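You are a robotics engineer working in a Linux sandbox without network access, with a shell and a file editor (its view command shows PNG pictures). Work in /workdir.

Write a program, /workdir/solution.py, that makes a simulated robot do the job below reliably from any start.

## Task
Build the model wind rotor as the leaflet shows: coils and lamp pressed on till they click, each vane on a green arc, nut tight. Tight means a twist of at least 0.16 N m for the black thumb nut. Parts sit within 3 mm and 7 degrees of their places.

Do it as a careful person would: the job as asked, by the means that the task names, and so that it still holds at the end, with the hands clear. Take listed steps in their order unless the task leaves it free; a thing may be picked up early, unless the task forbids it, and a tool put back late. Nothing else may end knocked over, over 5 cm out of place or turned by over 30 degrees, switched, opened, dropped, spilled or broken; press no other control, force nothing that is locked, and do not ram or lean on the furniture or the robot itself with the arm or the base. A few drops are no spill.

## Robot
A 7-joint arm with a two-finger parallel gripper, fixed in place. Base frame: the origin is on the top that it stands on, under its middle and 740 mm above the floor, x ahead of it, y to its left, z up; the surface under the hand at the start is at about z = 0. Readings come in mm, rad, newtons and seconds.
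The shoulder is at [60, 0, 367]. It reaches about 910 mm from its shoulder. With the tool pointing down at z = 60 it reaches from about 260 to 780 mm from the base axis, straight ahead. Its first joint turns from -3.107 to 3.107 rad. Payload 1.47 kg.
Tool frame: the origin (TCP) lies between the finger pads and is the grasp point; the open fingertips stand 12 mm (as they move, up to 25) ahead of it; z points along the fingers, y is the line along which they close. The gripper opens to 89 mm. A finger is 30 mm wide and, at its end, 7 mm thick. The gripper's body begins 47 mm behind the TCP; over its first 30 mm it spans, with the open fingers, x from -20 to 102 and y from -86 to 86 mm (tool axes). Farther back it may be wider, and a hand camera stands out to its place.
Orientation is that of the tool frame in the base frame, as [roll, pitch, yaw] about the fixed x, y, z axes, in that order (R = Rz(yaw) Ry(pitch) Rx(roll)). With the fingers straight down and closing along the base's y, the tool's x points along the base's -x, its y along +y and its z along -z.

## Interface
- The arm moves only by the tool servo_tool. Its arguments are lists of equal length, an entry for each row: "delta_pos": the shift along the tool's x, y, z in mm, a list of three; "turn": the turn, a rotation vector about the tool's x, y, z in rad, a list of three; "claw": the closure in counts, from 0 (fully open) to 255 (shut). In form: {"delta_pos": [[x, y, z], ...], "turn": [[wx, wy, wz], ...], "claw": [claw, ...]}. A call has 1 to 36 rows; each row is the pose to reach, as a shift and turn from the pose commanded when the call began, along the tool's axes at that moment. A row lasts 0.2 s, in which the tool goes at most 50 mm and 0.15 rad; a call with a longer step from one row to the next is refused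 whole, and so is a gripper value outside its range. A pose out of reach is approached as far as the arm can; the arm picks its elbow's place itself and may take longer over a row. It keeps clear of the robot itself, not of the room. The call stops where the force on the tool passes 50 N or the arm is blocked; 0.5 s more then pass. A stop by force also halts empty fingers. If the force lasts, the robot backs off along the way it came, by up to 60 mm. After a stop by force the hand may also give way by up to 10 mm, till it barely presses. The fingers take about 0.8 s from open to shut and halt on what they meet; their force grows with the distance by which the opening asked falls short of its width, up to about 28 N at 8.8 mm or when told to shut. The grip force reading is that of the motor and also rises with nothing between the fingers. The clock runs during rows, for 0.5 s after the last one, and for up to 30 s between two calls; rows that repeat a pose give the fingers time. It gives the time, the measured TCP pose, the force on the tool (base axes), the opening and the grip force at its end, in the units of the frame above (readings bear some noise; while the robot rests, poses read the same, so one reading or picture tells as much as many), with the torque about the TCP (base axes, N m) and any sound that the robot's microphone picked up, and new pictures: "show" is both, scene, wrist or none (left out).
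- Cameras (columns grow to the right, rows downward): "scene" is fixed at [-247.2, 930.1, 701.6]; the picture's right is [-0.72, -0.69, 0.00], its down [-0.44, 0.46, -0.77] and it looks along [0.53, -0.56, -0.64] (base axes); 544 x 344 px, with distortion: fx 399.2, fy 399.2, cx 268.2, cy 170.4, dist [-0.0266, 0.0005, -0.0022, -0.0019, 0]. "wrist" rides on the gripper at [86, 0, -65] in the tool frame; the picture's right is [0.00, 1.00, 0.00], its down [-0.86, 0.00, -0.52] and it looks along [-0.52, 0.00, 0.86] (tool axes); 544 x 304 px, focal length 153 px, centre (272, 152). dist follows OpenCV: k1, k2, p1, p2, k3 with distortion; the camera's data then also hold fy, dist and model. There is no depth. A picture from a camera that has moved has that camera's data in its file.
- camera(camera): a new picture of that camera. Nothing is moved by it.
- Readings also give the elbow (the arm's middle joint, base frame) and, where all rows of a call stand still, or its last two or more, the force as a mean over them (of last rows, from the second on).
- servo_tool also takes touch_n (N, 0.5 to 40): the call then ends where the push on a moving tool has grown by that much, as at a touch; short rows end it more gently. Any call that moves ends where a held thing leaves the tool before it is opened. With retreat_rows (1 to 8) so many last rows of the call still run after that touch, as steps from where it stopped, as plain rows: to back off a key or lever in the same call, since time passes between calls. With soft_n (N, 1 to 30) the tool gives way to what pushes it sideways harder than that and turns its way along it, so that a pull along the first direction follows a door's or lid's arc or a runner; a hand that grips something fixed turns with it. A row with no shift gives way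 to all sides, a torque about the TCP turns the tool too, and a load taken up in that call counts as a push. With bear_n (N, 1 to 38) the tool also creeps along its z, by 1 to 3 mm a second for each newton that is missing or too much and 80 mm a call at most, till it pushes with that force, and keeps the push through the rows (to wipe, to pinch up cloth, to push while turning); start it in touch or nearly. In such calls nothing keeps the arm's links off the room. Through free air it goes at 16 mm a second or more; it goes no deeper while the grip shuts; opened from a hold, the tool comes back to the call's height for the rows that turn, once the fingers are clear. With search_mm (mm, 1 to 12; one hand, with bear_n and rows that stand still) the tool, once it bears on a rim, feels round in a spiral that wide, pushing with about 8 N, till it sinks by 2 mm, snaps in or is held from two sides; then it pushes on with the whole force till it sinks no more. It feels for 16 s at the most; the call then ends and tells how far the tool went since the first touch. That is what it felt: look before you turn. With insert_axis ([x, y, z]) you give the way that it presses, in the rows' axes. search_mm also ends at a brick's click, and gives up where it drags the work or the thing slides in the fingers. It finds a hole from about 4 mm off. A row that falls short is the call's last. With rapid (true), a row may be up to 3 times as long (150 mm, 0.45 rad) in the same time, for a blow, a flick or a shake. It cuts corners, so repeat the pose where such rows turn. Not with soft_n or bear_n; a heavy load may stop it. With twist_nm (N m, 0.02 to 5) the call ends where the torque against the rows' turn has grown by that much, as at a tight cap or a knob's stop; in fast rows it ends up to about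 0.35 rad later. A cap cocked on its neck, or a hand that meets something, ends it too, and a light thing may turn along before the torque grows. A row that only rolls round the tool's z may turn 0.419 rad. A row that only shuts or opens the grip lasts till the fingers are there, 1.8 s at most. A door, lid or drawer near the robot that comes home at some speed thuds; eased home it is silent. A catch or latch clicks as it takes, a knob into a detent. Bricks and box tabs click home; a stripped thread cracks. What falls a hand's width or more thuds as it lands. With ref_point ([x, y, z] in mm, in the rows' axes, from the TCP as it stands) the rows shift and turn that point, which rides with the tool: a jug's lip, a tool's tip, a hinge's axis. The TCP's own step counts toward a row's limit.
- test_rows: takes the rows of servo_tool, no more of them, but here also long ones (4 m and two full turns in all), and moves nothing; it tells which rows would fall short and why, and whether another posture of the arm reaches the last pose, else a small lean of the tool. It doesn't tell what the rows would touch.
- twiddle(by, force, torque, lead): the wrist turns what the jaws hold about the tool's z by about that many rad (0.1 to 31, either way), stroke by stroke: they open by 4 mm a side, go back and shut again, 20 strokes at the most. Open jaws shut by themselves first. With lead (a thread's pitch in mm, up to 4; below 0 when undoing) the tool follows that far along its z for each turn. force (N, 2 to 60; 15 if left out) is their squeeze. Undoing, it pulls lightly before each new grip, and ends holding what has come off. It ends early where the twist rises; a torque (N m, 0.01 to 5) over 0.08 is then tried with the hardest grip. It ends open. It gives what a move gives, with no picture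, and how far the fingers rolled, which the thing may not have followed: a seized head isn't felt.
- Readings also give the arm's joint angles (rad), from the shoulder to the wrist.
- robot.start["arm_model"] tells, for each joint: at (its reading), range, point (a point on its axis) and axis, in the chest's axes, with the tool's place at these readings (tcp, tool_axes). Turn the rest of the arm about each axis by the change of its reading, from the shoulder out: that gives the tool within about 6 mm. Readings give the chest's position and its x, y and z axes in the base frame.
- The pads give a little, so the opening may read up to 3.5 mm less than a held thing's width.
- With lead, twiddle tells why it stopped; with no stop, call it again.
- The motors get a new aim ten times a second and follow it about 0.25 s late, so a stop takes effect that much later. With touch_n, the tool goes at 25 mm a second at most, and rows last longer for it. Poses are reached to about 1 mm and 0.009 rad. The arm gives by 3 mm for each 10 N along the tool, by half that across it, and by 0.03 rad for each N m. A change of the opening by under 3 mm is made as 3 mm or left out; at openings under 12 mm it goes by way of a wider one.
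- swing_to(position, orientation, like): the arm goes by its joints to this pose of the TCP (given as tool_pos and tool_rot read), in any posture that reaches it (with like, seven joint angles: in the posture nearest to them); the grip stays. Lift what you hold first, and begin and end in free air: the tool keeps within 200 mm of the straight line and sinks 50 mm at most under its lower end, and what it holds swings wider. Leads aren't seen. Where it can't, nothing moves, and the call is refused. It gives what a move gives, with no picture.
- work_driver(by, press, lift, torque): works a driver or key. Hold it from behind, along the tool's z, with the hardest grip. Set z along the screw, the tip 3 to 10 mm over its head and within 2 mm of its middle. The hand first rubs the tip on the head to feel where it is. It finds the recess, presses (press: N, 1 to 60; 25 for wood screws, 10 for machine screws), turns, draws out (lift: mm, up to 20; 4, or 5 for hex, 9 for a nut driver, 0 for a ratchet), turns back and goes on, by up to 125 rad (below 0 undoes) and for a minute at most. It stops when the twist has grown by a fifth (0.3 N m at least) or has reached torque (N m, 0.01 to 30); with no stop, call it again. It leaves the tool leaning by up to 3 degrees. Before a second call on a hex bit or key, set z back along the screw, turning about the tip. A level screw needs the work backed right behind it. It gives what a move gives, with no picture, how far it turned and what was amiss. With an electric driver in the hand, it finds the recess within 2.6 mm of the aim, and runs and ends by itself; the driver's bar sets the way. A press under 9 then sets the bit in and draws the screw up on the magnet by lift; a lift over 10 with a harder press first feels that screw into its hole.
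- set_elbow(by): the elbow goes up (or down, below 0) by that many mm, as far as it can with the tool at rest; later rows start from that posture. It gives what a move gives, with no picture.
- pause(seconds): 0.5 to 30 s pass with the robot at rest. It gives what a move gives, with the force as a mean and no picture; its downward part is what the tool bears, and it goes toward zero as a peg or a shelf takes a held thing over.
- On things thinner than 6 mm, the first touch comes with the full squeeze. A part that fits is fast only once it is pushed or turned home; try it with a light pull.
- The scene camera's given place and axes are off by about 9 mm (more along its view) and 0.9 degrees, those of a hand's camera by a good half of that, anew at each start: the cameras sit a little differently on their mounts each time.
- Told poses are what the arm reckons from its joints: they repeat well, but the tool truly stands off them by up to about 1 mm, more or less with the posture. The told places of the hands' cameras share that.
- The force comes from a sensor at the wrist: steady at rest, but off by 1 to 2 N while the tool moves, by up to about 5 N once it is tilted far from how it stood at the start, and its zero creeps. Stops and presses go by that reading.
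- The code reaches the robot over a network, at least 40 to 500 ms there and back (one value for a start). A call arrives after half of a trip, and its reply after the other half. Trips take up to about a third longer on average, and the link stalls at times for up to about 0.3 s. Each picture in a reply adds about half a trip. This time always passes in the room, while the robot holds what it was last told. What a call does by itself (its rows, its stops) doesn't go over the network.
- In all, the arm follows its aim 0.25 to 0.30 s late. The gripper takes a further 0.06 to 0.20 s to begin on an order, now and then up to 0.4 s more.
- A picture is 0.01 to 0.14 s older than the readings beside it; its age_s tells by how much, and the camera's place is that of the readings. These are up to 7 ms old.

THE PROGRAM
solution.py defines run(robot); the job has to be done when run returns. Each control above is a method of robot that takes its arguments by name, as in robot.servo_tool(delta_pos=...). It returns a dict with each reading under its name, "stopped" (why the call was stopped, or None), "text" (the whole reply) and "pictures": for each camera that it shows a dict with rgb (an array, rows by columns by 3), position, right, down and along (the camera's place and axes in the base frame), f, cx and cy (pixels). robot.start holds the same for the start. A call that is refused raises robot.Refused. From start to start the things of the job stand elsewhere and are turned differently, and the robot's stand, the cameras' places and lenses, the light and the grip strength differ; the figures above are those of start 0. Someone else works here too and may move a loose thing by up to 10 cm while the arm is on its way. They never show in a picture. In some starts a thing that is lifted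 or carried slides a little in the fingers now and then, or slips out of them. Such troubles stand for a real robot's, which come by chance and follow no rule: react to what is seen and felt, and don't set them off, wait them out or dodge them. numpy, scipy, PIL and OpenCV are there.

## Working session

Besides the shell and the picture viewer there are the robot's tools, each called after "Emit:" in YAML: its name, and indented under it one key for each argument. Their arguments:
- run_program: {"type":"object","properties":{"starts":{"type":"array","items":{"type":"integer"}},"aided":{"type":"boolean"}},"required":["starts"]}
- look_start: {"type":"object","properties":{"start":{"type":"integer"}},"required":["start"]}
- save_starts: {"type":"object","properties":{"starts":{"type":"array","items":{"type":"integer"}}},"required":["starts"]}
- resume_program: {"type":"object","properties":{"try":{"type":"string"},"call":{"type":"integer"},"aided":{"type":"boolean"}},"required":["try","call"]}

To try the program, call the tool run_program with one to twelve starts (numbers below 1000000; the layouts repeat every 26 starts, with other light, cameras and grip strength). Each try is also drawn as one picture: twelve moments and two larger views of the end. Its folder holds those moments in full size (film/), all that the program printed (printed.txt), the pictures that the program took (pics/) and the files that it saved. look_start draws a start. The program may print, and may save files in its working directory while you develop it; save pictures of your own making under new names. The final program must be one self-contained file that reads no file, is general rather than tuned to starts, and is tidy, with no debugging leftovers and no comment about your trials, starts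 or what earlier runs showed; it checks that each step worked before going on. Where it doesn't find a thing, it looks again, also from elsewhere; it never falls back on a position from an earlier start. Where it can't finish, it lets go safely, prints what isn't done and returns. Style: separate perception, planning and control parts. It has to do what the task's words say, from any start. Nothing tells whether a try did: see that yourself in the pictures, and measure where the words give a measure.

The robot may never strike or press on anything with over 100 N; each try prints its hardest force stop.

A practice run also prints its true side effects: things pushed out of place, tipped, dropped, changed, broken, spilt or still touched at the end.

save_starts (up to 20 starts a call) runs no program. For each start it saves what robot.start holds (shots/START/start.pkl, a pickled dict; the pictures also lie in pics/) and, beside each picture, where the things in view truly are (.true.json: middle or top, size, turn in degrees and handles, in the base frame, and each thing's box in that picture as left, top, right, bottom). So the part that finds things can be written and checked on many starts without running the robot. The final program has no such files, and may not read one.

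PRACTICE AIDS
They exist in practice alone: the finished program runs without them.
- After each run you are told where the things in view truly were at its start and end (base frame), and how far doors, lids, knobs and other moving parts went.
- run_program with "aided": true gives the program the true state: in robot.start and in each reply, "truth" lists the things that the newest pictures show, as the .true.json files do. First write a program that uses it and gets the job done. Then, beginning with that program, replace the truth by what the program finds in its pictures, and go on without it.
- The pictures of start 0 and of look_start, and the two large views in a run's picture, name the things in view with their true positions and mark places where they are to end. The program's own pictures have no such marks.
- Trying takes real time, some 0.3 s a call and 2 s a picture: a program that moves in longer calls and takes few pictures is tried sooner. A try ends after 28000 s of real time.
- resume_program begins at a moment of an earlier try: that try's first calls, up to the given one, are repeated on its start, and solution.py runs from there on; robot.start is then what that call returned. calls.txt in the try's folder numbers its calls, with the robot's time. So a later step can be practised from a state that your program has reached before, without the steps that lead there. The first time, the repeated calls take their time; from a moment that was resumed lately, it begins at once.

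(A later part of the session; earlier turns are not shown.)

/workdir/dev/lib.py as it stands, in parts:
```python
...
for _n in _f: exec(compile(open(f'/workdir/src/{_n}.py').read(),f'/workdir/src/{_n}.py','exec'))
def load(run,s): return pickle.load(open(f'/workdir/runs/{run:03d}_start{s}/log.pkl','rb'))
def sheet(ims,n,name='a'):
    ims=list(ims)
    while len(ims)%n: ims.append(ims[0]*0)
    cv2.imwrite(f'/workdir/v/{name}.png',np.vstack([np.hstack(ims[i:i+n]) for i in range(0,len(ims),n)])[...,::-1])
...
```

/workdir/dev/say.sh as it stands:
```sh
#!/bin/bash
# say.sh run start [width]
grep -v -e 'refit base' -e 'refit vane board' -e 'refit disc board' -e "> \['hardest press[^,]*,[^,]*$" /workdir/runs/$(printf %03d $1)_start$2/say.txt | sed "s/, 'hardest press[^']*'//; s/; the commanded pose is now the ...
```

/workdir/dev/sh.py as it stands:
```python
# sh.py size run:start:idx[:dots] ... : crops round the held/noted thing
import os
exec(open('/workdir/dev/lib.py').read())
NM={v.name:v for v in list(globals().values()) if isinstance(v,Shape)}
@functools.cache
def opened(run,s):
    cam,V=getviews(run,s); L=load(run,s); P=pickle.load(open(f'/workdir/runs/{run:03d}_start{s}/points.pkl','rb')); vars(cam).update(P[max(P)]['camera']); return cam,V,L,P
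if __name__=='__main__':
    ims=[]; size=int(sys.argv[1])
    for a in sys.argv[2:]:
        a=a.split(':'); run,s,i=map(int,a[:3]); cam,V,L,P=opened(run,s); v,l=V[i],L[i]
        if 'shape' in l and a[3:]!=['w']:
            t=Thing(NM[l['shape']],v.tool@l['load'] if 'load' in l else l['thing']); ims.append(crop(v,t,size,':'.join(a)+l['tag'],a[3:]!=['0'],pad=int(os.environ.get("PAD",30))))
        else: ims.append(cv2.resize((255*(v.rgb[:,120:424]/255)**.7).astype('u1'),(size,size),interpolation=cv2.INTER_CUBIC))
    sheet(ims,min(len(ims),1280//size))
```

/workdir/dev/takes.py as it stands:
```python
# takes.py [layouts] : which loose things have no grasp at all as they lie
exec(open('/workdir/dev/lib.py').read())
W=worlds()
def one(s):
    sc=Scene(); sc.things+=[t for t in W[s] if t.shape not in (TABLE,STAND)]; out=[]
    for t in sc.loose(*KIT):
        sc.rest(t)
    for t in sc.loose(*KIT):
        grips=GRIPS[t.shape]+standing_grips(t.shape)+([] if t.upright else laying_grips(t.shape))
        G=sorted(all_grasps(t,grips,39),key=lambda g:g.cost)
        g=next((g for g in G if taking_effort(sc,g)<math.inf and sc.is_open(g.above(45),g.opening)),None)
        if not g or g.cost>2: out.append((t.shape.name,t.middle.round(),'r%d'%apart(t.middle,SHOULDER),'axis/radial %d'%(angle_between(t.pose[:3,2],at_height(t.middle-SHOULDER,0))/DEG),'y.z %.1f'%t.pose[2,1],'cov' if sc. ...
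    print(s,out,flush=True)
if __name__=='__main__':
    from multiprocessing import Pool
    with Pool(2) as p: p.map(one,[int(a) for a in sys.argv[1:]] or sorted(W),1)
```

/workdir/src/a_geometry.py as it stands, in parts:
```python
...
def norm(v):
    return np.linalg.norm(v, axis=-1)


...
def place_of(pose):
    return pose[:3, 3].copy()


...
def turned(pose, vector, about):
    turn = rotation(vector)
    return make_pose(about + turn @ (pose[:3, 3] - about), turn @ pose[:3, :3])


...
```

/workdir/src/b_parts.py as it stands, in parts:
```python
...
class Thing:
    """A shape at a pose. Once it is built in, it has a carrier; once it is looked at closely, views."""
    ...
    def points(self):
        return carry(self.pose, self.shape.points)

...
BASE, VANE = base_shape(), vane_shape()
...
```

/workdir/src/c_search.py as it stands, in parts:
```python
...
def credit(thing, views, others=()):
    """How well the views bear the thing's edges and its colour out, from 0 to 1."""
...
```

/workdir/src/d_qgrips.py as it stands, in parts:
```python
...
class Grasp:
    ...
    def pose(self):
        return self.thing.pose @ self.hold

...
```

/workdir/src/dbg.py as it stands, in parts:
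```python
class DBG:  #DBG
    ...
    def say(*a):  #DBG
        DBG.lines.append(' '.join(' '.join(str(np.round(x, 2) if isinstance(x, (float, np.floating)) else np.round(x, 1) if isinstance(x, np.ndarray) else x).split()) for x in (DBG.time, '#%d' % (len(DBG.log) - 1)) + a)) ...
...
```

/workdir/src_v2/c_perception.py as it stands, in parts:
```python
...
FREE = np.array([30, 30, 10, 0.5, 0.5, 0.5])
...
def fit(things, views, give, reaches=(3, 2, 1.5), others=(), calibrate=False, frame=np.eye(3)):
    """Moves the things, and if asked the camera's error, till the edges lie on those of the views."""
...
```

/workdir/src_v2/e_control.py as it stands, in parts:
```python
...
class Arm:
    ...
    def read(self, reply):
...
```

Emit:
run_program:
  starts: [60,66,22,51,57,41]
  aided: true

```text
start 60: the program ran to its end; ended at 2326 s after 1343 calls; force stops 0; side effects: none; picture: runs/021_start60/film.png
truly, at the start (base frame, mm): rotor base middle [261.0, -327.0, 92.0], turned 54.0 degrees; brass bearing middle [704.0, -280.0, 17.0], turned -145.0 degrees; black magnet disc middle [-112.0, -297.0, 20.0], turned -178.0 degrees; white rotor plate middle [8.0, -216.0, 15.0], turned -178.0 degrees; green rotor plate middle [14.0, -368.0, 15.0], turned -178.0 degrees; red collar middle [625.0, -265.0, 11.0], turned -180.0 degrees; rotor vane middle [742.0, -376.0, 18.0], turned 98.0 degrees; rotor vane middle [428.0, -430.0, 16.0], turned 89.0 degrees; rotor vane middle [714.0, -490.0, 15.0], turned 76.0 degrees; rotor vane middle [480.0, -432.0, 28.0], turned -23.0 degrees; copper coil middle [605.0, -69.0, 9.0], turned -26.0 degrees; copper coil middle [708.0, -196.0, 15.0], turned 108.0 degrees; copper coil middle [530.0, -84.0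, 9.0], turned -65.0 degrees; copper coil middle [478.0, -88.0, 9.0], turned -154.0 degrees; yellow signal lamp middle [479.0, -249.0, 16.0], turned 159.0 degrees; black thumb nut middle [576.0, -298.0, 14.0], turned -27.0 degrees
truly, at the end (base frame, mm): rotor base middle [261.0, -327.0, 92.0], turned 54.0 degrees; white rotor plate middle [261.0, -327.0, 60.0], turned -156.0 degrees; green rotor plate middle [261.0, -327.0, 151.0], turned -156.0 degrees; rotor vane middle [301.0, -305.0, 100.0], turned -155.0 degrees; rotor vane middle [284.0, -367.0, 100.0], turned -66.0 degrees; rotor vane middle [238.0, -288.0, 100.0], turned 114.0 degrees; yellow signal lamp middle [352.0, -294.0, 39.0], turned 142.0 degrees; black thumb nut middle [261.0, -327.0, 178.0], turned -1.0 degrees
The rotor is built.

start 66: the program ran to its end; ended at 1623 s after 1024 calls; force stops 0; side effects: none; picture: runs/021_start66/film.png
truly, at the start (base frame, mm): rotor base middle [359.0, 80.0, 92.0], turned -73.0 degrees; brass bearing middle [278.0, 514.0, 17.0], turned 168.0 degrees; black magnet disc middle [278.0, -277.0, 20.0], turned -98.0 degrees; white rotor plate middle [219.0, -145.0, 15.0], turned -98.0 degrees; green rotor plate middle [370.0, -166.0, 15.0], turned -98.0 degrees; spacer tube middle [405.0, -308.0, 41.0], turned 150.0 degrees; red collar middle [272.0, 439.0, 11.0], turned 155.0 degrees; rotor vane middle [430.0, 527.0, 20.0], turned 49.0 degrees; rotor vane middle [426.0, 235.0, 17.0], turned -2.0 degrees; rotor vane middle [357.0, 398.0, 16.0], turned -73.0 degrees; rotor vane middle [314.0, 283.0, 19.0], turned 26.0 degrees; copper coil middle [88.0, 498.0, 9.0], turned 118.0 degrees; copper coil middle [111.0, 432.0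, 9.0], turned -42.0 degrees; copper coil middle [74.0, 294.0, 9.0], turned -133.0 degrees; copper coil middle [98.0, 348.0, 9.0], turned 60.0 degrees; black thumb nut middle [437.0, 388.0, 14.0], turned -76.0 degrees
truly, at the end (base frame, mm): rotor base middle [359.0, 80.0, 92.0], turned -73.0 degrees; white rotor plate middle [358.0, 80.0, 60.0], turned -75.0 degrees; green rotor plate middle [358.0, 80.0, 151.0], turned -76.0 degrees; rotor vane middle [342.0, 123.0, 100.0], turned -74.0 degrees; rotor vane middle [316.0, 64.0, 100.0], turned 15.0 degrees; rotor vane middle [402.0, 96.0, 100.0], turned 15.0 degrees; black thumb nut middle [359.0, 80.0, 178.0], turned -22.0 degrees; leaflet middle [593.0, 120.0, 133.0], turned -91.0 degrees; disc board middle [287.0, -210.0, 13.0], turned -98.0 degrees
The rotor is built.

start 22: the program ran to its end; ended at 1438 s after 1072 calls; force stops 0; side effects: none; picture: runs/021_start22/film.png
truly, at the start (base frame, mm): rotor base middle [333.0, 110.0, 92.0], turned -1.0 degrees; brass bearing middle [281.0, 476.0, 17.0], turned 155.0 degrees; black magnet disc middle [269.0, -324.0, 20.0], turned -99.0 degrees; white rotor plate middle [212.0, -191.0, 15.0], turned -99.0 degrees; green rotor plate middle [363.0, -214.0, 15.0], turned -99.0 degrees; spacer tube middle [381.0, -338.0, 41.0], turned 11.0 degrees; red collar middle [265.0, 425.0, 11.0], turned -90.0 degrees; rotor vane middle [324.0, 560.0, 10.0], turned -86.0 degrees; rotor vane middle [377.0, 257.0, 13.0], turned -89.0 degrees; rotor vane middle [422.0, 383.0, 21.0], turned -177.0 degrees; rotor vane middle [323.0, 334.0, 23.0], turned 80.0 degrees; copper coil middle [16.0, 488.0, 9.0], turned 17.0 degrees; copper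 coil middle [57.0, 412.0, 9.0], turned -86.0 degrees; copper coil middle [52.0, 322.0, 9.0], turned -157.0 degrees; copper coil middle [183.0, 380.0, 15.0], turned 58.0 degrees; yellow signal lamp middle [301.0, 306.0, 16.0], turned 95.0 degrees
truly, at the end (base frame, mm): rotor base middle [332.0, 109.0, 92.0], turned 0.0 degrees; black magnet disc middle [332.0, 109.0, 57.0], turned 14.0 degrees; white rotor plate middle [333.0, 109.0, 60.0], turned -75.0 degrees; green rotor plate middle [363.0, -214.0, 15.0], turned -99.0 degrees; spacer tube middle [332.0, 109.0, 106.0], turned 73.0 degrees; red collar middle [277.0, 451.0, 11.0], turned -89.0 degrees; rotor vane middle [303.0, 580.0, 10.0], turned -88.0 degrees; rotor vane middle [289.0, 92.0, 100.0], turned -165.0 degrees; rotor vane middle [317.0, 151.0, 100.0], turned -73.0 degrees; rotor vane middle [376.0, 124.0, 100.0], turned -165.0 degrees; copper coil middle [306.0, 136.0, 31.0], turned -157.0 degrees; black thumb nut middle [306.0, 240.0, 8.0], turned 144.0 degrees; vane board middle [327.0, 420.0, 7.0], turned -89.0 degrees; leaflet middle [585.0, 90.0, 133.0], turned -90.0 degrees
Giving up: the fingers met something on their way to the vane
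Not built in: vane, green plate, collar, thumb nut.

start 51: the program ran to its end; ended at 605 s after 452 calls; force stops 5, the hardest at 75 N; side effects: none; picture: runs/021_start51/film.png
truly, at the start (base frame, mm): rotor base middle [266.0, -157.0, 92.0], turned -93.0 degrees; brass bearing middle [264.0, 314.0, 17.0], turned -21.0 degrees; black magnet disc middle [282.0, -505.0, 20.0], turned -89.0 degrees; white rotor plate middle [204.0, -383.0, 15.0], turned -89.0 degrees; green rotor plate middle [356.0, -381.0, 15.0], turned -89.0 degrees; spacer tube middle [371.0, -538.0, 41.0], turned 27.0 degrees; red collar middle [265.0, 225.0, 11.0], turned -90.0 degrees; rotor vane middle [426.0, 224.0, 29.0], turned 90.0 degrees; rotor vane middle [275.0, 98.0, 16.0], turned -72.0 degrees; rotor vane middle [387.0, 311.0, 19.0], turned -41.0 degrees; rotor vane middle [478.0, 192.0, 15.0], turned 157.0 degrees; copper coil middle [218.0, 306.0, 15.0], turned -46.0 degrees; copper coil middle [187.0, 166.0, 15.0], turned -51.0 degrees; copper coil middle [199.0, 40.0, 9.0], turned 3.0 degrees; yellow signal lamp middle [433.0, 196.0, 16.0], turned 30.0 degrees; black thumb nut middle [380.0, 84.0, 14.0], turned 170.0 degrees
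truly, at the end (base frame, mm): rotor base middle [335.0, -60.0, 92.0], turned -89.0 degrees; brass bearing middle [256.0, 335.0, 17.0], turned -17.0 degrees; black magnet disc middle [282.0, -505.0, 20.0], turned -89.0 degrees; white rotor plate middle [204.0, -383.0, 15.0], turned -89.0 degrees; green rotor plate middle [356.0, -381.0, 15.0], turned -89.0 degrees; spacer tube middle [371.0, -538.0, 41.0], turned 27.0 degrees; red collar middle [262.0, 246.0, 11.0], turned -86.0 degrees; rotor vane middle [407.0, 166.0, 57.0], turned 91.0 degrees; rotor vane middle [280.0, 121.0, 16.0], turned -69.0 degrees; rotor vane middle [380.0, 336.0, 19.0], turned -41.0 degrees; rotor vane middle [472.0, 198.0, 15.0], turned 168.0 degrees; copper coil middle [210.0, 325.0, 15.0], turned -43.0 degrees; copper coil middle [140.0, 279.0, 9.0], turned 167.0 degrees; copper coil middle [188.0, 183.0, 15.0], turned -48.0 degrees; copper coil middle [199.0, 40.0, 9.0], turned 3.0 degrees; yellow signal lamp middle [343.0, -136.0, 32.0], turned -31.0 degrees
Giving up: the arm was stopped on its way
Not built in: lamp, coil, coil, coil, coil, bearing, magnet disc, white plate, spacer tube, vane, vane, vane, vane, green plate, collar, thumb nut.

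start 57: the program ran to its end; ended at 1685 s after 1046 calls; force stops 0; side effects: none; picture: runs/021_start57/film.png
truly, at the start (base frame, mm): rotor base middle [299.0, 40.0, 92.0], turned 94.0 degrees; brass bearing middle [215.0, 435.0, 17.0], turned -90.0 degrees; white rotor plate middle [166.0, -216.0, 15.0], turned -93.0 degrees; green rotor plate middle [318.0, -225.0, 15.0], turned -93.0 degrees; spacer tube middle [378.0, -327.0, 41.0], turned -79.0 degrees; red collar middle [213.0, 375.0, 11.0], turned -91.0 degrees; rotor vane middle [255.0, 358.0, 16.0], turned 19.0 degrees; rotor vane middle [386.0, 346.0, 18.0], turned -93.0 degrees; rotor vane middle [235.0, 486.0, 19.0], turned -159.0 degrees; rotor vane middle [406.0, 253.0, 19.0], turned -53.0 degrees; copper coil middle [79.0, 371.0, 9.0], turned -132.0 degrees; copper coil middle [150.0, 356.0, 15.0], turned 158.0 degrees; copper coil middle [148.0, 300.0, 15.0], turned 78.0 degrees; copper coil middle [10.0, 247.0, 9.0], turned 146.0 degrees; yellow signal lamp middle [258.0, 234.0, 16.0], turned -20.0 degrees; leaflet middle [523.0, -36.0, 133.0], turned -89.0 degrees
truly, at the end (base frame, mm): rotor base middle [298.0, 41.0, 92.0], turned 94.0 degrees; white rotor plate middle [298.0, 40.0, 60.0], turned 49.0 degrees; green rotor plate middle [297.0, 41.0, 151.0], turned -41.0 degrees; spacer tube middle [298.0, 40.0, 106.0], turned 45.0 degrees; red collar middle [298.0, 41.0, 165.0], turned 171.0 degrees; rotor vane middle [336.0, 14.0, 100.0], turned 139.0 degrees; rotor vane middle [260.0, 66.0, 100.0], turned -41.0 degrees; rotor vane middle [324.0, 78.0, 100.0], turned 49.0 degrees; rotor vane middle [272.0, 2.0, 100.0], turned 49.0 degrees; copper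 coil middle [270.0, 65.0, 31.0], turned 83.0 degrees; yellow signal lamp middle [347.0, 124.0, 39.0], turned 99.0 degrees; black thumb nut middle [298.0, 41.0, 178.0], turned 86.0 degrees; leaflet middle [523.0, -36.0, 133.0], turned -89.0 degrees; vane board middle [265.0, 346.0, 7.0], turned -90.0 degrees
The rotor is built.

start 41: the program ran to its end; ended at 1817 s after 995 calls; force stops 0; side effects: none; picture: runs/021_start41/film.png
truly, at the start (base frame, mm): rotor base middle [298.0, 208.0, 92.0], turned 18.0 degrees; brass bearing middle [265.0, 585.0, 17.0], turned -90.0 degrees; black magnet disc middle [297.0, -191.0, 20.0], turned -90.0 degrees; white rotor plate middle [222.0, -68.0, 15.0], turned -90.0 degrees; green rotor plate middle [374.0, -69.0, 15.0], turned -90.0 degrees; spacer tube middle [402.0, -245.0, 41.0], turned -6.0 degrees; red collar middle [265.0, 525.0, 11.0], turned -90.0 degrees; rotor vane middle [478.0, 568.0, 15.0], turned -160.0 degrees; rotor vane middle [361.0, 367.0, 20.0], turned -58.0 degrees; rotor vane middle [337.0, 602.0, 16.0], turned 86.0 degrees; rotor vane middle [386.0, 521.0, 20.0], turned 149.0 degrees; copper coil middle [220.0, 610.0, 15.0], turned 41.0 degrees; copper coil middle [32.0, 529.0, 9.0], turned 148.0 degrees; copper coil middle [96.0, 377.0, 9.0], turned 175.0 degrees; copper coil middle [178.0, 469.0, 15.0], turned 131.0 degrees; yellow signal lamp middle [312.0, 381.0, 16.0], turned -94.0 degrees
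truly, at the end (base frame, mm): rotor base middle [298.0, 207.0, 92.0], turned 18.0 degrees; white rotor plate middle [298.0, 208.0, 60.0], turned -57.0 degrees; green rotor plate middle [298.0, 208.0, 151.0], turned -57.0 degrees; rotor vane middle [262.0, 179.0, 100.0], turned 33.0 degrees; rotor vane middle [334.0, 237.0, 100.0], turned 33.0 degrees; rotor vane middle [270.0, 243.0, 100.0], turned -57.0 degrees; yellow signal lamp middle [391.0, 180.0, 39.0], turned 91.0 degrees; black thumb nut middle [298.0, 207.0, 178.0], turned 24.0 degrees; leaflet middle [588.0, 198.0, 133.0], turned -91.0 degrees; disc board middle [298.0, -123.0, 13.0], turned -90.0 degrees
The rotor is built.
```

```bash
cd /workdir; dev/say.sh 21 51 190 | head -70
```

```text
0 #-1 ===== -1 survey
25 #10 stock [-4.8 -3.2 -7.7 -0 0 0 ] [('whi', [76, 11, 7]), ('mag', [53, 2, 2]), ('van', [74, 64, 63, 56]), ('lam', [23]), ('lam', [54, 10, 9, 9, 8, 6, 5, 0]), ('coi', [68, 61, 54, 49, 46, 
72 #14 calibrated [-4.1 -2.7 -7.2] [-0.2 0.5 0.2] [71.4 70.5 70.7 81.4] [70, 14, 19, 20, 70, 70, 70, 16, 18]
108 #17 base [261.2 -159.5 0 ] 88.91 0.19 ERR[-91.8 -5.5 0.5] yaw -174.1 tilt 0
114 #19 inspect spacer tube -> spacer tube 0.52 [370.9 -538.7 41.5] [-1.1 0.7 0 ] level ERR[-0.1 -0.7 0.5] tilt 0
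114 #19 ===== 0 clear
114 #19 ===== 1 lamp
124 #21 inspect lamp -> bearing 0.66 [431 206.6 18.4] [-1.7 9.3 0.2]  ERR[167 -107.4 1.4] tilt 0
131 #23 inspect lamp -> bearing 0.79 [263.9 314.8 16.5] [-0.1 -0.3 -5.5] level ERR[-0.1 0.8 -0.5] tilt 0
131 #23 SETBACK a part was not where it had been
144 #27 inspect lamp -> lamp 0.76 [429.3 210.1 16.9] [0.6 -1.4 -2.1]  ERR[-3.7 14.1 0.9] tilt 98
152 #29 inspect vane -> vane 0.77 [427 224 30.3] [0.2 -0.1 -1.1]  ERR[1 -0 1.3] yaw -0.6 tilt 90
157 #30 pre 0.79 ERR[0.9 -0.4 0.8] yaw -0.4 tilt 90 [0.5 0.9 -0 1.5 0.1 1.5 0.6] cost 0.72 0.41
165 #30 gripped 43.5 [-1.4 0.2 -1.4] [-0.4 0 0.6]
172 #30 swing refused it found no way there; nothing moved [0.7 0.1 0.1 2.6 0 -0.1 0.7] [1.1 -0.2 0 3 1.3 -0.8 -0.4]
183 #31 load [73, 73, 0, 0] [-0 0 -0] [-0 -0 0] ERR[-1.1 0.5 -0.1] yaw 2.8 tilt 1
183 #31 refit holes 0.0 0.0 [0 0 0] 0.0 
188 #31 sink -2 False [-0.5 -0 -0.4] [-0.1 0.2 0.3]
207 #32 pre 0.43 ERR[-4.3 13.2 1.6] tilt 97 [0.9 0.6 -0 2.1 -0.8 1.1 2.7] cost 0.37 0.37
215 #32 > ['stopped in row 1: the held thing left the tool']
215 #32 gripped 0.0 [1.7 -0.1 -1.5] [-0.1 0.2 0.1]
216 #32 SETBACK the fingers missed the lamp
224 #34 round lamp 2 0.0 [-1.8 3.6 -18.9] ERR[-7.1 27.9 -17.3] tilt 94
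232 #37 candidates [(([435., 185., 16]), L, (0.72)), (([435., 186., 16]), L, (0.61)), (([435., 186., 16]), L, (0.6)), (([433., 193., 22]), U, (0.37)), (([433., 192., 22]), U, (0.35))]
253 #39 inspect lamp -> lamp 0.68 [435.3 185.9 15.6] [-0.2 1 -0.1]  ERR[0.3 -0.1 -0.4] tilt 94
266 #40 pre 0.64 ERR[0.6 -0.3 0.7] tilt 94 [0.7 0.4 -0 2.4 -1 0.6 -0.2] cost 1.24 1.0
272 #40 gripped 18.8 [-0.5 -0.3 -1.8] [0.8 1.5 2.5]
286 #41 load [57, 57, 0, 0] [-0 0 -0] [-0 -0 0] ERR[0 -0.2 2 ] tilt 95
289 #41 sink -8 False [0.1 -0.7 2 ] [-0.1 0.4 0.2]
297 #43 inspect lamp -> lamp 0.68 [60.7 -460.4 8.3] [-4.3 -0.4 -2 ]  ERR[-1.3 0.6 -1.7] tilt 94
307 #44 pre 0.7 ERR[-1.2 0.6 -1.5] tilt 94 [-1.6 1.2 -0.1 1 0.1 1.9 2.9] cost 1.27 1.03
314 #44 touched [0.1 0.1 0.1] [-0.2 0.2 0.9]
316 #44 gripped 18.8 [-0.6 -0.6 0.5] [0.3 -0.5 1 ]
325 #44 > ['stopped: the force on the tool passed its limit at 67 N (the readings are from after the stop)']
325 #44 SETBACK the arm was stopped on its way
332 #46 load [44, 44, 0, 0] [-0 0 0] [0 -0 -0] ERR[0 -1.3 0.3] tilt 43
335 #46 > ['stopped: the force on the tool passed its limit at 70 N (the readings are from after the stop)']
335 #46 SETBACK the arm was stopped on its way
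341 #48 load [42, 42, 0, 0] [-0 -0 -0] [0 -0 0] ERR[0.5 -0.1 -0.5] tilt 43
350 #49 load [38, 38, 0, 0] [-0 0 0] [0 0 0] ERR[0.1 0.1 -0.3] tilt 3
352 #49 sink -8 False [0.2 0.7 2.4] [-0.4 0.2 0.8]
365 #51 inspect lamp -> lamp 0.66 [36.1 -398.4 16 ] [1.1 1.6 -0 ] level ERR[0.1 -0.4 -1 ] tilt 0
369 #52 pre 0.41 ERR[0 -0.3 -1 ] tilt 0 [-1.6 0.5 -0 2.2 0 0.8 -0.1] cost 0.1 0.1
375 #52 gripped 21.6 [-0.2 -0.2 0.7] [0.2 0.1 -0.1]
383 #52 STOPPED False [327.5 -82.5 84.6] [0.9 -0.3 -0.3] [-0.3 0.1 -0.9] [327.6 -82.5 75.5] [1 -1.5 -0.6] l-base 19.1
383 #52 SETBACK the arm was stopped on its way
389 #54 load [49, 49, 0, 0] [-0 -0 0] [-0 -0 -0] ERR[0.2 -0.9 -1.3] tilt 18
408 #56 inspect lamp -> lamp 0.66 [39.6 -400.4 16.1] [8.1 -0.1 -1.1] level ERR[-1.4 -1.4 -0.9] tilt 0
410 #57 pre 0.47 ERR[-1.1 -1.3 -0.9] tilt 0 [-1.5 0.5 -0 2.2 -0.2 0.7 -0.3] cost 0.1 0.1
418 #57 gripped 21.6 [0.1 0 0.4] [-0.5 0.1 0.1]
427 #58 load [60, 60, 0, 0] [0 -0 0] [-0 -0 -0] ERR[0.3 0.1 -0.2] tilt 0
430 #58 sink 4.5 False [0.1 -0.4 5.8] [-0.4 0 0.3]
447 #58 press [-0 0.1 -2.5] [-5.5 4.4 43.1] -0.94
449 #58 SETBACK the lamp didn't click
458 #60 round lamp 2 0.0 [1.1 -4.1 0 ] ERR[4 26.9 6 ] tilt 94
466 #63 candidates [(([316., -112., 32]), L, (0.42)), (([316., -112., 32]), L, (0.42)), (([255., 343., 16]), U, (0.36))]
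479 #63 > ['stopped in row 3: the force on the tool passed its limit at 64 N (the readings are from after the stop)']
479 #63 STOPPED True [327.9 -46.1 168.5] [-0.2 -1 -0 ] [0 0 -1] [310.8 -67.4 97.1] [-1 0.4 0.7] ok
479 #63 SETBACK the arm was stopped on its way
484 #65 round thumb nut 2 0.04 [1.5 1.9 -0 ] 
484 #65 round lamp 2 0.0 [-2.2 4.8 3.1] ERR[-58.4 -6.3 3.4] tilt 94
495 #68 candidates [(([372., -100., 33]), L, (0.67)), (([380., -96., 16]), U, (0.3)), (([256., 346., 16]), U, (0.3))]
512 #70 inspect lamp -> lamp 0.69 [372.3 -100.1 33.2] [0.2 0.4 -0.2]  ERR[0.3 -0.1 1.2] tilt 94
522 #71 pre 0.24 ERR[3.3 -14.2 1.2] tilt 94 [-0.8 0.8 0 1.9 0.6 1.4 -2.3] cost 0.67 0.2
526 #71 touched [3.5 -1.2 5.8] [-0.2 -0.6 0.8]
526 #71 SETBACK the fingers met something on their way to the lamp
534 #73 round lamp 2 0.48 [-4.7 -0.8 5 ] ERR[-1.5 -15 6.2] tilt 94
540 #75 inspect lamp -> bearing 0.44 [368.8 -90.2 22.4] [1.2 10.7 -15.7]  ERR[112.8 -425.2 5.4] tilt 0
540 #75 SETBACK a part was not where it had been
547 #77 round bearing 2 0.45 [0.3 0.2 6 ] ERR[113.1 -425 11.3] tilt 0
```

View /workdir/runs/021_start51/film.png

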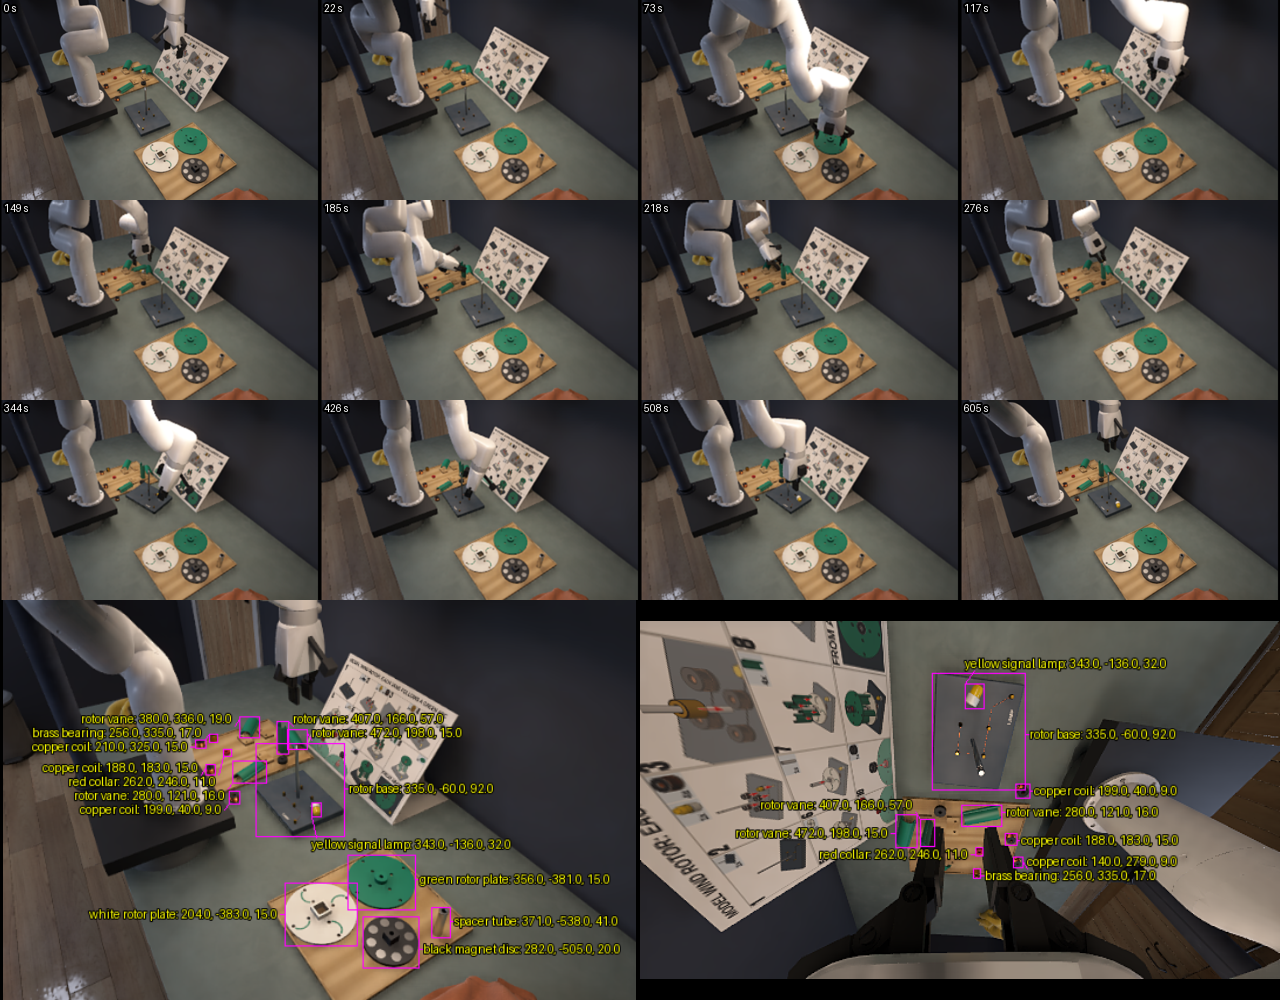

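```bash
cd /workdir && export OMP_NUM_THREADS=1; cat > dev/jumps.py <<'E'
# jumps.py pattern : things that moved by >8 mm between pictures, far from the hand's work
exec(open('/workdir/dev/lib.py').read())
for d in sorted(glob.glob(f'/workdir/runs/{sys.argv[1]}_start*')):
    try: L=pickle.load(open(d+'/log.pkl','rb'))
    except Exception: continue
    last={}; out=[]
    for i,l in enumerate(L):
        for t in l.get('truth') or []:
            n=t['name']
            if 'rotor vane' in n or 'coil' in n: continue
            if n in last and norm(np.subtract(t['centre'],last[n][0]))>8 and abs(t['centre'][2]-last[n][0][2])<7 and (t['centre'][2]<45 or 'base' in n or 'leaf' in n):
                j=last[n][1]; out.append(f"{n} {last[n][0]}->{t['centre']} #{j}({L[j]['tag']} d{norm(place_of(L[j]['pose'])-last[n][0]):.0f})..#{i}({l['tag']} d{norm(place_of(l['pose'])-last[n][0]):.0f}) t{l.get('time',0):.0f}")
            last[n]=t['centre'],i
    print(d.split('/')[-1],*out[:3],sep='\n    ') if out else None
E
timeout 550 python3 dev/jumps.py '0[12][0-9]' | sed 's/\.0//g'; dev/say.sh 21 22 170 | grep -n -e '=====' -e SETB | tail -22
```

```text
016_start34
    red collar [627, -267, 11]->[634, -261, 11] #24(over d159)..#25(inspect d208) t949
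    black thumb nut [578, -300, 14]->[584, -294, 14] #24(over d151)..#25(inspect d187) t949
    vane board [597, -316, 7]->[603, -310, 7] #24(over d137)..#25(inspect d181) t949
017_start1
    red collar [265, 375, 11]->[257, 377, 11] #79(over d158)..#80(inspect d183) t730
017_start5
    black thumb nut [179, 103, 8]->[20, -325, 8] #43(pre d69)..#46(inspect d182) t283
020_start20
    yellow signal lamp [427, 392, 17]->[50, 396, 23] #22(pre d71)..#23(over d372) t147
020_start40
    brass bearing [278, 514, 17]->[219, 457, 17] #21(inspect d88)..#22(pre d72) t134
021_start22
    red collar [265, 425, 11]->[276, 456, 11] #113(pre d175)..#114(refresh d213) t1095
021_start51
    rotor base [266, -157, 92]->[319, -155, 92] #14(green d259)..#15(base d145) t98
    rotor base [319, -155, 92]->[353, -154, 92] #15(base d157)..#16(base d139) t105
    yellow signal lamp [434, 197, 16]->[435, 186, 16] #32(pre d71)..#33(refresh d167) t222
021_start57
    black thumb nut [179, 103, 8]->[20, -309, 8] #22(pre d70)..#45(over d190) t462
    red collar [213, 375, 11]->[157, 416, 11] #88(inspect d92)..#89(inspect d70) t1039
75:605 #63 ===== 7 magnet disc
85:670 #69 ===== 8 white plate
96:720 #75 ===== 9 spacer tube
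105:780 #79 ===== 10 vane
115:823 #85 ===== 11 vane
130:912 #95 ===== 12 vane
134:948 #98 SETBACK the fingers missed the vane
152:1061 #110 ===== 13 vane
157:1090 #113 SETBACK the fingers missed the vane
163:1125 #118 SETBACK the fingers missed the vane
166:1141 #122 SETBACK the vane can't be taken
171:1171 #127 SETBACK the fingers met something on their way to the vane
176:1203 #132 SETBACK the fingers met something on their way to the vane
182:1237 #137 SETBACK the fingers missed the vane
187:1267 #142 SETBACK the fingers met something on their way to the vane
192:1300 #147 SETBACK the fingers met something on their way to the vane
197:1334 #152 SETBACK the fingers met something on their way to the vane
203:1371 #157 SETBACK the fingers missed the vane
208:1403 #162 SETBACK the fingers met something on their way to the vane
212:1432 #167 SETBACK the fingers met something on their way to the vane
213:1432 #167 ===== 17 end
214:1438 #167 ===== 17 end
```

```bash
cd /workdir && export OMP_NUM_THREADS=1; awk '$2>70 && $2<110' runs/021_start51/calls.txt | tr '\n' ';'; cat > /tmp/s5.py <<'E'
exec(open('/workdir/dev/lib.py').read())
L=load(21,51)
for i in range(13,19):
    l=L[i]; print(i,l['time'],place_of(l['pose']),l['pose'][:3,2],l['q'],[(t['centre'],t['yaw']) for t in l['truth'] if 'base' in t['name']])
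sheet([L[i]['rgb'] for i in (14,15,16,17)],2)
E
python3 /tmp/s5.py; dev/say.sh 21 22 170 | sed -n '130,140p;152,172p'
```

```text
46 72.6 s swing_to;47 72.7 s test_rows;48 72.8 s camera;49 96.8 s swing_to;50 98.2 s swing_to;51 98.3 s test_rows;52 98.4 s camera;53 101.9 s swing_to;54 105.1 s swing_to;55 105.2 s test_rows;56 105.3 s camera;57 108.1 s swing_to;58 108.2 s test_rows;59 108.3 s camera;60 109.9 s swing_to;13 69.6 [ 328.2 -346.2   73.8] [ 0. -0. -1.] [-0.93  0.42  0.02  2.36 -0.01  0.36  0.01] [([266.0, -157.0, 92.0], -93.0)]
14 72.6 [ 320.2 -409.3   73.7] [-0.    0.01 -1.  ] [-1.02  0.52  0.01  2.17 -0.01  0.46 -1.66] [([266.0, -157.0, 92.0], -93.0)]
15 98.2 [ 259.8 -201.7  229.5] [ 0. -0. -1.] [-0.78 -0.52 -0.01  2.82 -0.01  0.84 -2.23] [([319.0, -155.0, 92.0], -96.0)]
16 105.1 [ 306.6 -140.2  229.9] [-0. -0. -1.] [-0.53 -0.51  0.02  2.81  0.01  0.84  2.22] [([353.0, -154.0, 92.0], -97.0)]
17 108.1 [ 291.  -148.7  234.7] [-0.27  0.2  -0.94] [-0.55 -0.24 -0.04  2.55  0.01  1.18  0.58] [([353.0, -154.0, 92.0], -97.0)]
18 111.2 [ 371.6 -495.5  130.4] [-0.  0. -1.] [-0.98  0.64 -0.03  1.74  0.02  0.77  0.55] [([353.0, -154.0, 92.0], -97.0)]
912 #95 ===== 12 vane
925 #97 inspect vane -> vane 0.81 [378.3 257.5 12.4] [0.7 0.4 -0.3]  ERR[0.3 0.5 -0.6] yaw -0.5 tilt 90
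938 #98 pre 0.79 ERR[0.3 0.4 -0.6] yaw -0.5 tilt 90 [1.3 0.7 0 2.5 1.3 -0.9 0.4] cost 1.54 0.5
946 #98 gripped 45.6 [1.2 -0.1 -0.7] [0 -0.3 3.1]
948 #98 SETBACK the fingers missed the vane
960 #100 refit white plate 0.71 0.78 [0.1 -0.4 0 ] 2.31 ERR[-0 0.3 -0 ] yaw 0.6 tilt 0
960 #100 round vane 2 0.8 [1.5 2 -2.5] ERR[0.7 0.4 -3.1] yaw 0.4 tilt 90
974 #102 inspect vane -> vane 0.76 [379.4 259.6 12.6] [-0.3 0.2 0.5]  ERR[0.4 0.6 -0.4] yaw 0.3 tilt 90
985 #103 pre 0.79 ERR[0.5 0.6 -0.4] yaw 0.4 tilt 90 [1.2 0.7 0 2.7 0.9 -0.9 0.5] cost 0.62 0.5
993 #103 touched [-0 0.8 -1 ] [0.1 -0.3 0 ]
995 #103 gripped 43.7 [0.2 0.6 -0.2] [0.3 -0.3 0.1]
1061 #110 ===== 13 vane
1073 #112 inspect vane -> vane 0.75 [324.9 560.7 10.4] [1.5 1.2 -0.8]  ERR[0.9 0.7 0.4] yaw -0.5 tilt 90
1078 #113 pre 0.68 ERR[0.9 0.5 1 ] yaw -0.6 tilt 90 [0.9 1.1 0 1.2 0.6 1.2 1 ] cost 2.74 0.91
1085 #113 touched [-0 -0.4 0.5] [0.3 -0.5 0.3]
1088 #113 gripped 6.1 [0.8 -0.2 1.3] [0.6 -0.9 6.8]
1090 #113 SETBACK the fingers missed the vane
1098 #115 round vane 2 0.05 [-13.1 1.6 -12.9] ERR[13.8 -20 -11.9] yaw 25.1 tilt 90
1106 #117 inspect vane -> vane 0.54 [297.8 582.2 4.3] [-0.8 -0.2 -7.6]  ERR[-0.2 0.2 -5.7] yaw 0.3 tilt 90
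1114 #118 pre 0.59 ERR[-0.2 0.2 -5.6] yaw 0.2 tilt 90 [1.5 1.1 -0 1.3 -0.9 1.2 1.9] cost 0.77 0.5
1122 #118 touched [0.1 0.1 0.9] [0.2 -0.7 0.6]
1124 #118 gripped 37.6 [-1.3 -0.4 1.4] [0.2 -0.5 2 ]
1125 #118 SETBACK the fingers missed the vane
1132 #120 round vane 2 0.65 [0.4 -2.8 2.4] ERR[0.2 -0.6 -3.2] yaw 0.2 tilt 90
1141 #122 inspect vane -> vane 0.52 [298.2 582.8 11.2] [0.1 3.3 -2.4]  ERR[0.2 2.8 1.2] yaw 0.7 tilt 90
1141 #122 SETBACK the vane can't be taken
1151 #124 round vane 2 0.63 [-0.4 -2.8 -6.1] ERR[-0.1 -0 3.2] yaw 0.2 tilt 90
1159 #126 inspect vane -> vane 0.53 [298.2 579.8 4.5] [0.3 -0.1 -8.6]  ERR[0.2 -0.2 -5.5] yaw 0.7 tilt 90
1166 #127 pre 0.56 ERR[0.2 -0.3 -5.8] yaw 0.5 tilt 90 [1.4 1 0 1.4 -0.8 1 -1.3] cost 0.62 0.41
1171 #127 touched [-0.1 1.5 5.7] [-0.2 -0.7 0.8]
1171 #127 SETBACK the fingers met something on their way to the vane
1179 #129 round vane 2 0.73 [0.2 -0 3.6] ERR[0.4 -0.3 -2.2] yaw -0.3 tilt 90
```

View /workdir/v/a.png

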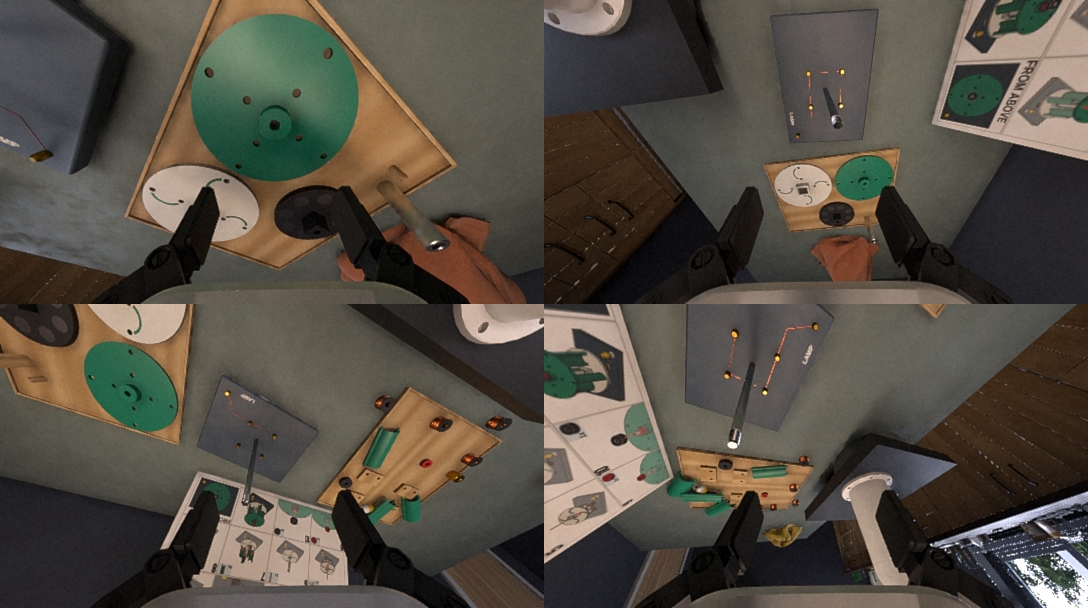

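```bash
cd /workdir && export OMP_NUM_THREADS=1; PAD=25 python3 dev/sh.py 320 21:22:112 21:22:113 21:22:117 21:22:118 21:22:116:w 21:22:126 21:22:127 21:51:27; cat runs/02[01]_start*/say.txt | grep 'refit base' | awk '{print int($6*10)/10}' | sort | uniq -c | tr '\n' ' '; echo; cat runs/02[01]_start*/say.txt | grep -e 'refit vane board' -e 'refit disc board' | awk '{print int($7*10)/10}' | sort | uniq -c | tr '\n' ' '; grep -e 'refit vane board' runs/021_start22/say.txt | tail -22 | head -6
```

```text
      1 0       7 0.1       2 0.2       5 0.4      25 0.5      88 0.6      78 0.7      14 0.8 
      5 0.1       2 0.2       7 0.3      12 0.4       6 0.5      22 0.6     106 0.7      95 0.8       9 0.9 549.9 #59 refit vane board 0.71 0.76 [ 0.3 -0.1 -0. ] 0.0 
788.1 #81 refit vane board 0.78 0.85 [-0.5 0.1 -0. ] 0.03 
835.6 #87 refit vane board 0.77 0.78 [ 0. -0.1 -0. ] -0.04 
874.8 #91 refit vane board 0.82 0.87 [-0.3 -0.2 -0. ] -0.03 
925.8 #97 refit vane board 0.63 0.69 [ 0.3 0.4 -0. ] -0.13 
960.7 #100 refit vane board 0.73 0.74 [ 0. -0.5 -0. ] 0.12 
```

View /workdir/v/a.png

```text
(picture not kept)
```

```bash
cd /workdir && export OMP_NUM_THREADS=1
cat > /tmp/s6.py <<'E'
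import glob,re,numpy as np
low=[]
for f in sorted(glob.glob('/workdir/runs/0[12][0-9]_start*/say.txt')):
    if int(f.split('/')[-2][:3])<17: continue
    L=open(f).read().split('\n')
    for i,l in enumerate(L):
        w=l.split()
        if len(w)>3 and w[2]=='pre':
            c,g=float(w[-2]),float(w[-1]); e=re.findall(r'ERR\[([^\]]*)\]',l); e=np.linalg.norm(np.array(e[0].split(),float)) if e else -1
            if float(w[3])<.36 or e>3: low.append((f.split('/')[-2][1:3]+':'+f.split('/')[-2][9:]+w[1],w[3],round(float(e),1)))
            if c>.95:
                nx=[x.split(' ',2)[2] for x in L[i+1:i+6] if any(k in x for k in('gripped','SETB',' load '))][:2]
                print(f.split('/')[-2],w[1],c,g,'|',' | '.join(re.sub(r'load .*ERR','ERR',x)[:13 if 'gripped' in x else 50] for x in nx))
print(low)
E
python3 /tmp/s6.py
cat > /tmp/s7.py <<'E'
import sys; sys.argv=['x']; __name__='x'
exec(open('/workdir/dev/sh.py').read())
cam,V,L,P=opened(21,22)
for i in 117,126:
    vs=V[i-1:i+1]; t=Thing(VANE,L[i]['thing']); print(t.pose[2,1],credit(t,vs),t.points[:,2].min())
    for about in t.middle,place_of(t.pose):
        u=Thing(VANE,turned(t.pose,t.pose[:3,2]*math.pi,about)); fit([u],vs,FREE,np.geomspace(8,2,4)); print('  ',u.middle,u.pose[2,1],credit(u,vs))
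E
python3 /tmp/s7.py
```

```text
017_start1 #22 1.98 1.8 | gripped 33.5  | ERR[ 0. 0.3 -1.2] tilt 85
017_start1 #101 1.02 0.78 | 
017_start11 #22 1.24 1.0 | gripped 20.5  | ERR[-1.3 -1.7 -0.4] tilt 92
017_start12 #22 1.11 0.87 | gripped 19.1  | ERR[ 9.2 -4. -4.6] tilt 2
017_start12 #37 1.26 1.25 | gripped 43.6  | ERR[-0.8 -0.6 0.5] yaw -0.2 tilt 91
017_start13 #41 1.2 1.2 | gripped 20.5  | ERR[-3.9 -2.9 -3. ] tilt 7
017_start13 #140 1.11 0.2 | 
017_start3 #22 2.18 1.03 | gripped 18.9  | ERR[-0.9 1.2 0.7] tilt 1
017_start3 #94 0.96 0.78 | gripped 43.6  | ERR[-1.5 0.3 1.8] yaw 1.9 tilt 178
017_start7 #22 1.28 1.03 | gripped 20.8  | ERR[-1.2 -0.3 0.2] tilt 2
017_start7 #136 2.05 1.99 | gripped 42.4 
017_start7 #144 1.82 1.74 | 
017_start7 #165 3.27 3.15 | 
017_start7 #176 2.42 2.06 | 
017_start7 #180 4.2 1.27 | 
017_start7 #185 0.97 0.5 | 
017_start9 #22 1.27 1.03 | gripped 18.9  | ERR[ 0.1 1.2 -1.4] tilt 11
017_start9 #99 0.96 0.86 | gripped 42.3 
017_start9 #155 1.86 1.79 | 
017_start9 #163 1.34 1.14 | 
020_start15 #22 2.18 1.03 | gripped 18.8  | ERR[ 0.8 0.5 -0.9] tilt 10
020_start15 #159 1.55 1.34 | gripped 42.3  | SETBACK a part slipped out of the fingers
020_start18 #22 1.25 1.25 | gripped 20.3  | ERR[0.1 1.3 1.7] tilt 92
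020_start18 #100 1.71 0.68 | gripped 44.8  | ERR[0.6 6.6 1.5] yaw -1.0 tilt 170
020_start19 #120 1.59 1.51 | gripped 42.3  | ERR[1.6 0.1 1.3] yaw 1.2 tilt 178
020_start20 #22 1.81 1.6 | gripped 31.5  | ERR[ 0.5 -0.3 1.3] tilt 90
020_start20 #26 1.11 0.87 | gripped 20.7  | ERR[ 1.3 -1.1 -0. ] tilt 1
020_start21 #166 0.98 0.7 | gripped 43.5  | ERR[1.7 0.6 0.3] yaw -7.5 tilt 1
020_start40 #224 1.11 0.2 | gripped 3.5 [ | SETBACK the fingers missed the lamp
020_start40 #238 2.57 1.2 | gripped 2.0 [ | SETBACK the fingers missed the lamp
021_start22 #28 1.27 0.37 | gripped 20.4  | ERR[-0.1 -2.3 -0.4] tilt 2
021_start22 #98 1.54 0.5 | gripped 45.6  | SETBACK the fingers missed the vane
021_start22 #113 2.74 0.91 | gripped 6.1 [ | SETBACK the fingers missed the vane
021_start22 #132 1.77 0.86 | SETBACK the fingers met something on their way to 
021_start22 #137 1.9 1.51 | gripped 0.0 [ | SETBACK the fingers missed the vane
021_start22 #147 1.32 1.28 | SETBACK the fingers met something on their way to 
021_start22 #152 2.09 1.14 | SETBACK the fingers met something on their way to 
021_start22 #167 1.34 1.34 | SETBACK the fingers met something on their way to 
021_start41 #22 2.18 1.03 | gripped 18.7  | ERR[-0.5 0.3 -1.4] tilt 9
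021_start41 #112 2.05 1.06 | gripped 38.0  | ERR[ 5.4 3.6 -2. ] yaw 10.9 tilt 178
021_start51 #40 1.24 1.0 | gripped 18.8  | ERR[ 0. -0.2 2. ] tilt 95
021_start51 #44 1.27 1.03 | gripped 18.8  | SETBACK the arm was stopped on its way
021_start57 #80 1.01 0.92 | gripped 43.7  | ERR[-0.8 0.1 1.1] yaw -0.6 tilt 0
021_start57 #90 1.69 0.72 | gripped 45.6  | SETBACK the fingers missed the vane
021_start57 #95 1.02 1.01 | gripped 43.7  | ERR[-0. -0.6 1. ] yaw 1.9 tilt 179
021_start57 #105 0.97 0.92 | gripped 43.7  | ERR[-0.7 1.7 -0.2] yaw -0.8 tilt 91
021_start60 #85 2.18 1.18 | gripped 42.8  | ERR[-2.6 7. -1.4] yaw 10.8 tilt 178
021_start60 #100 3.69 2.54 | gripped 38.4  | ERR[ 0.8 -0.1 -0.7] yaw -6.6 tilt 179
[('17:1#86', '0.05', 8.5), ('17:13#31', '0.62', 4.4), ('17:13#36', '0.66', 9.7), ('17:13#41', '0.41', 7.5), ('17:13#56', '0.4', 5.5), ('17:13#130', '0.32', 12.4), ('17:13#135', '0.38', 9.2), ('17:13#140', '0.4', 9.2), ('17:13#163', '0.26', 3.4), ('17:13#168', '0.19', 6.9), ('17:5#61', '0.27', 1.6), ('17:7#185', '0.51', 5.1), ('20:15#174', '0.46', 13.2), ('20:21#215', '0.32', 3.3), ('20:40#22', '0.18', -1.0), ('20:40#224', '0.35', -1.0), ('21:22#118', '0.59', 5.6), ('21:22#127', '0.56', 5.8), ('21:22#132', '0.39', 5.0), ('21:22#152', '0.65', 3.2), ('21:22#157', '0.45', 8.1), ('21:51#32', '0.43', 14.0), ('21:51#71', '0.24', 14.6)]
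-0.9633626403701517 0.5435290726521611 -6.342557229344521
   [297.75 584.2   12.58] 0.9729052817914715 0.4633223097834925
   [297.86 583.99  12.12] 0.9739894921756096 0.44561741497881685
-0.9769678430203753 0.5269814850747858 -6.984514242580344
   [298.35 581.77  11.11] 0.9620851791818407 0.4099368425158908
   [298.38 581.97  11.39] 0.9582171259462078 0.4173305666804574
```

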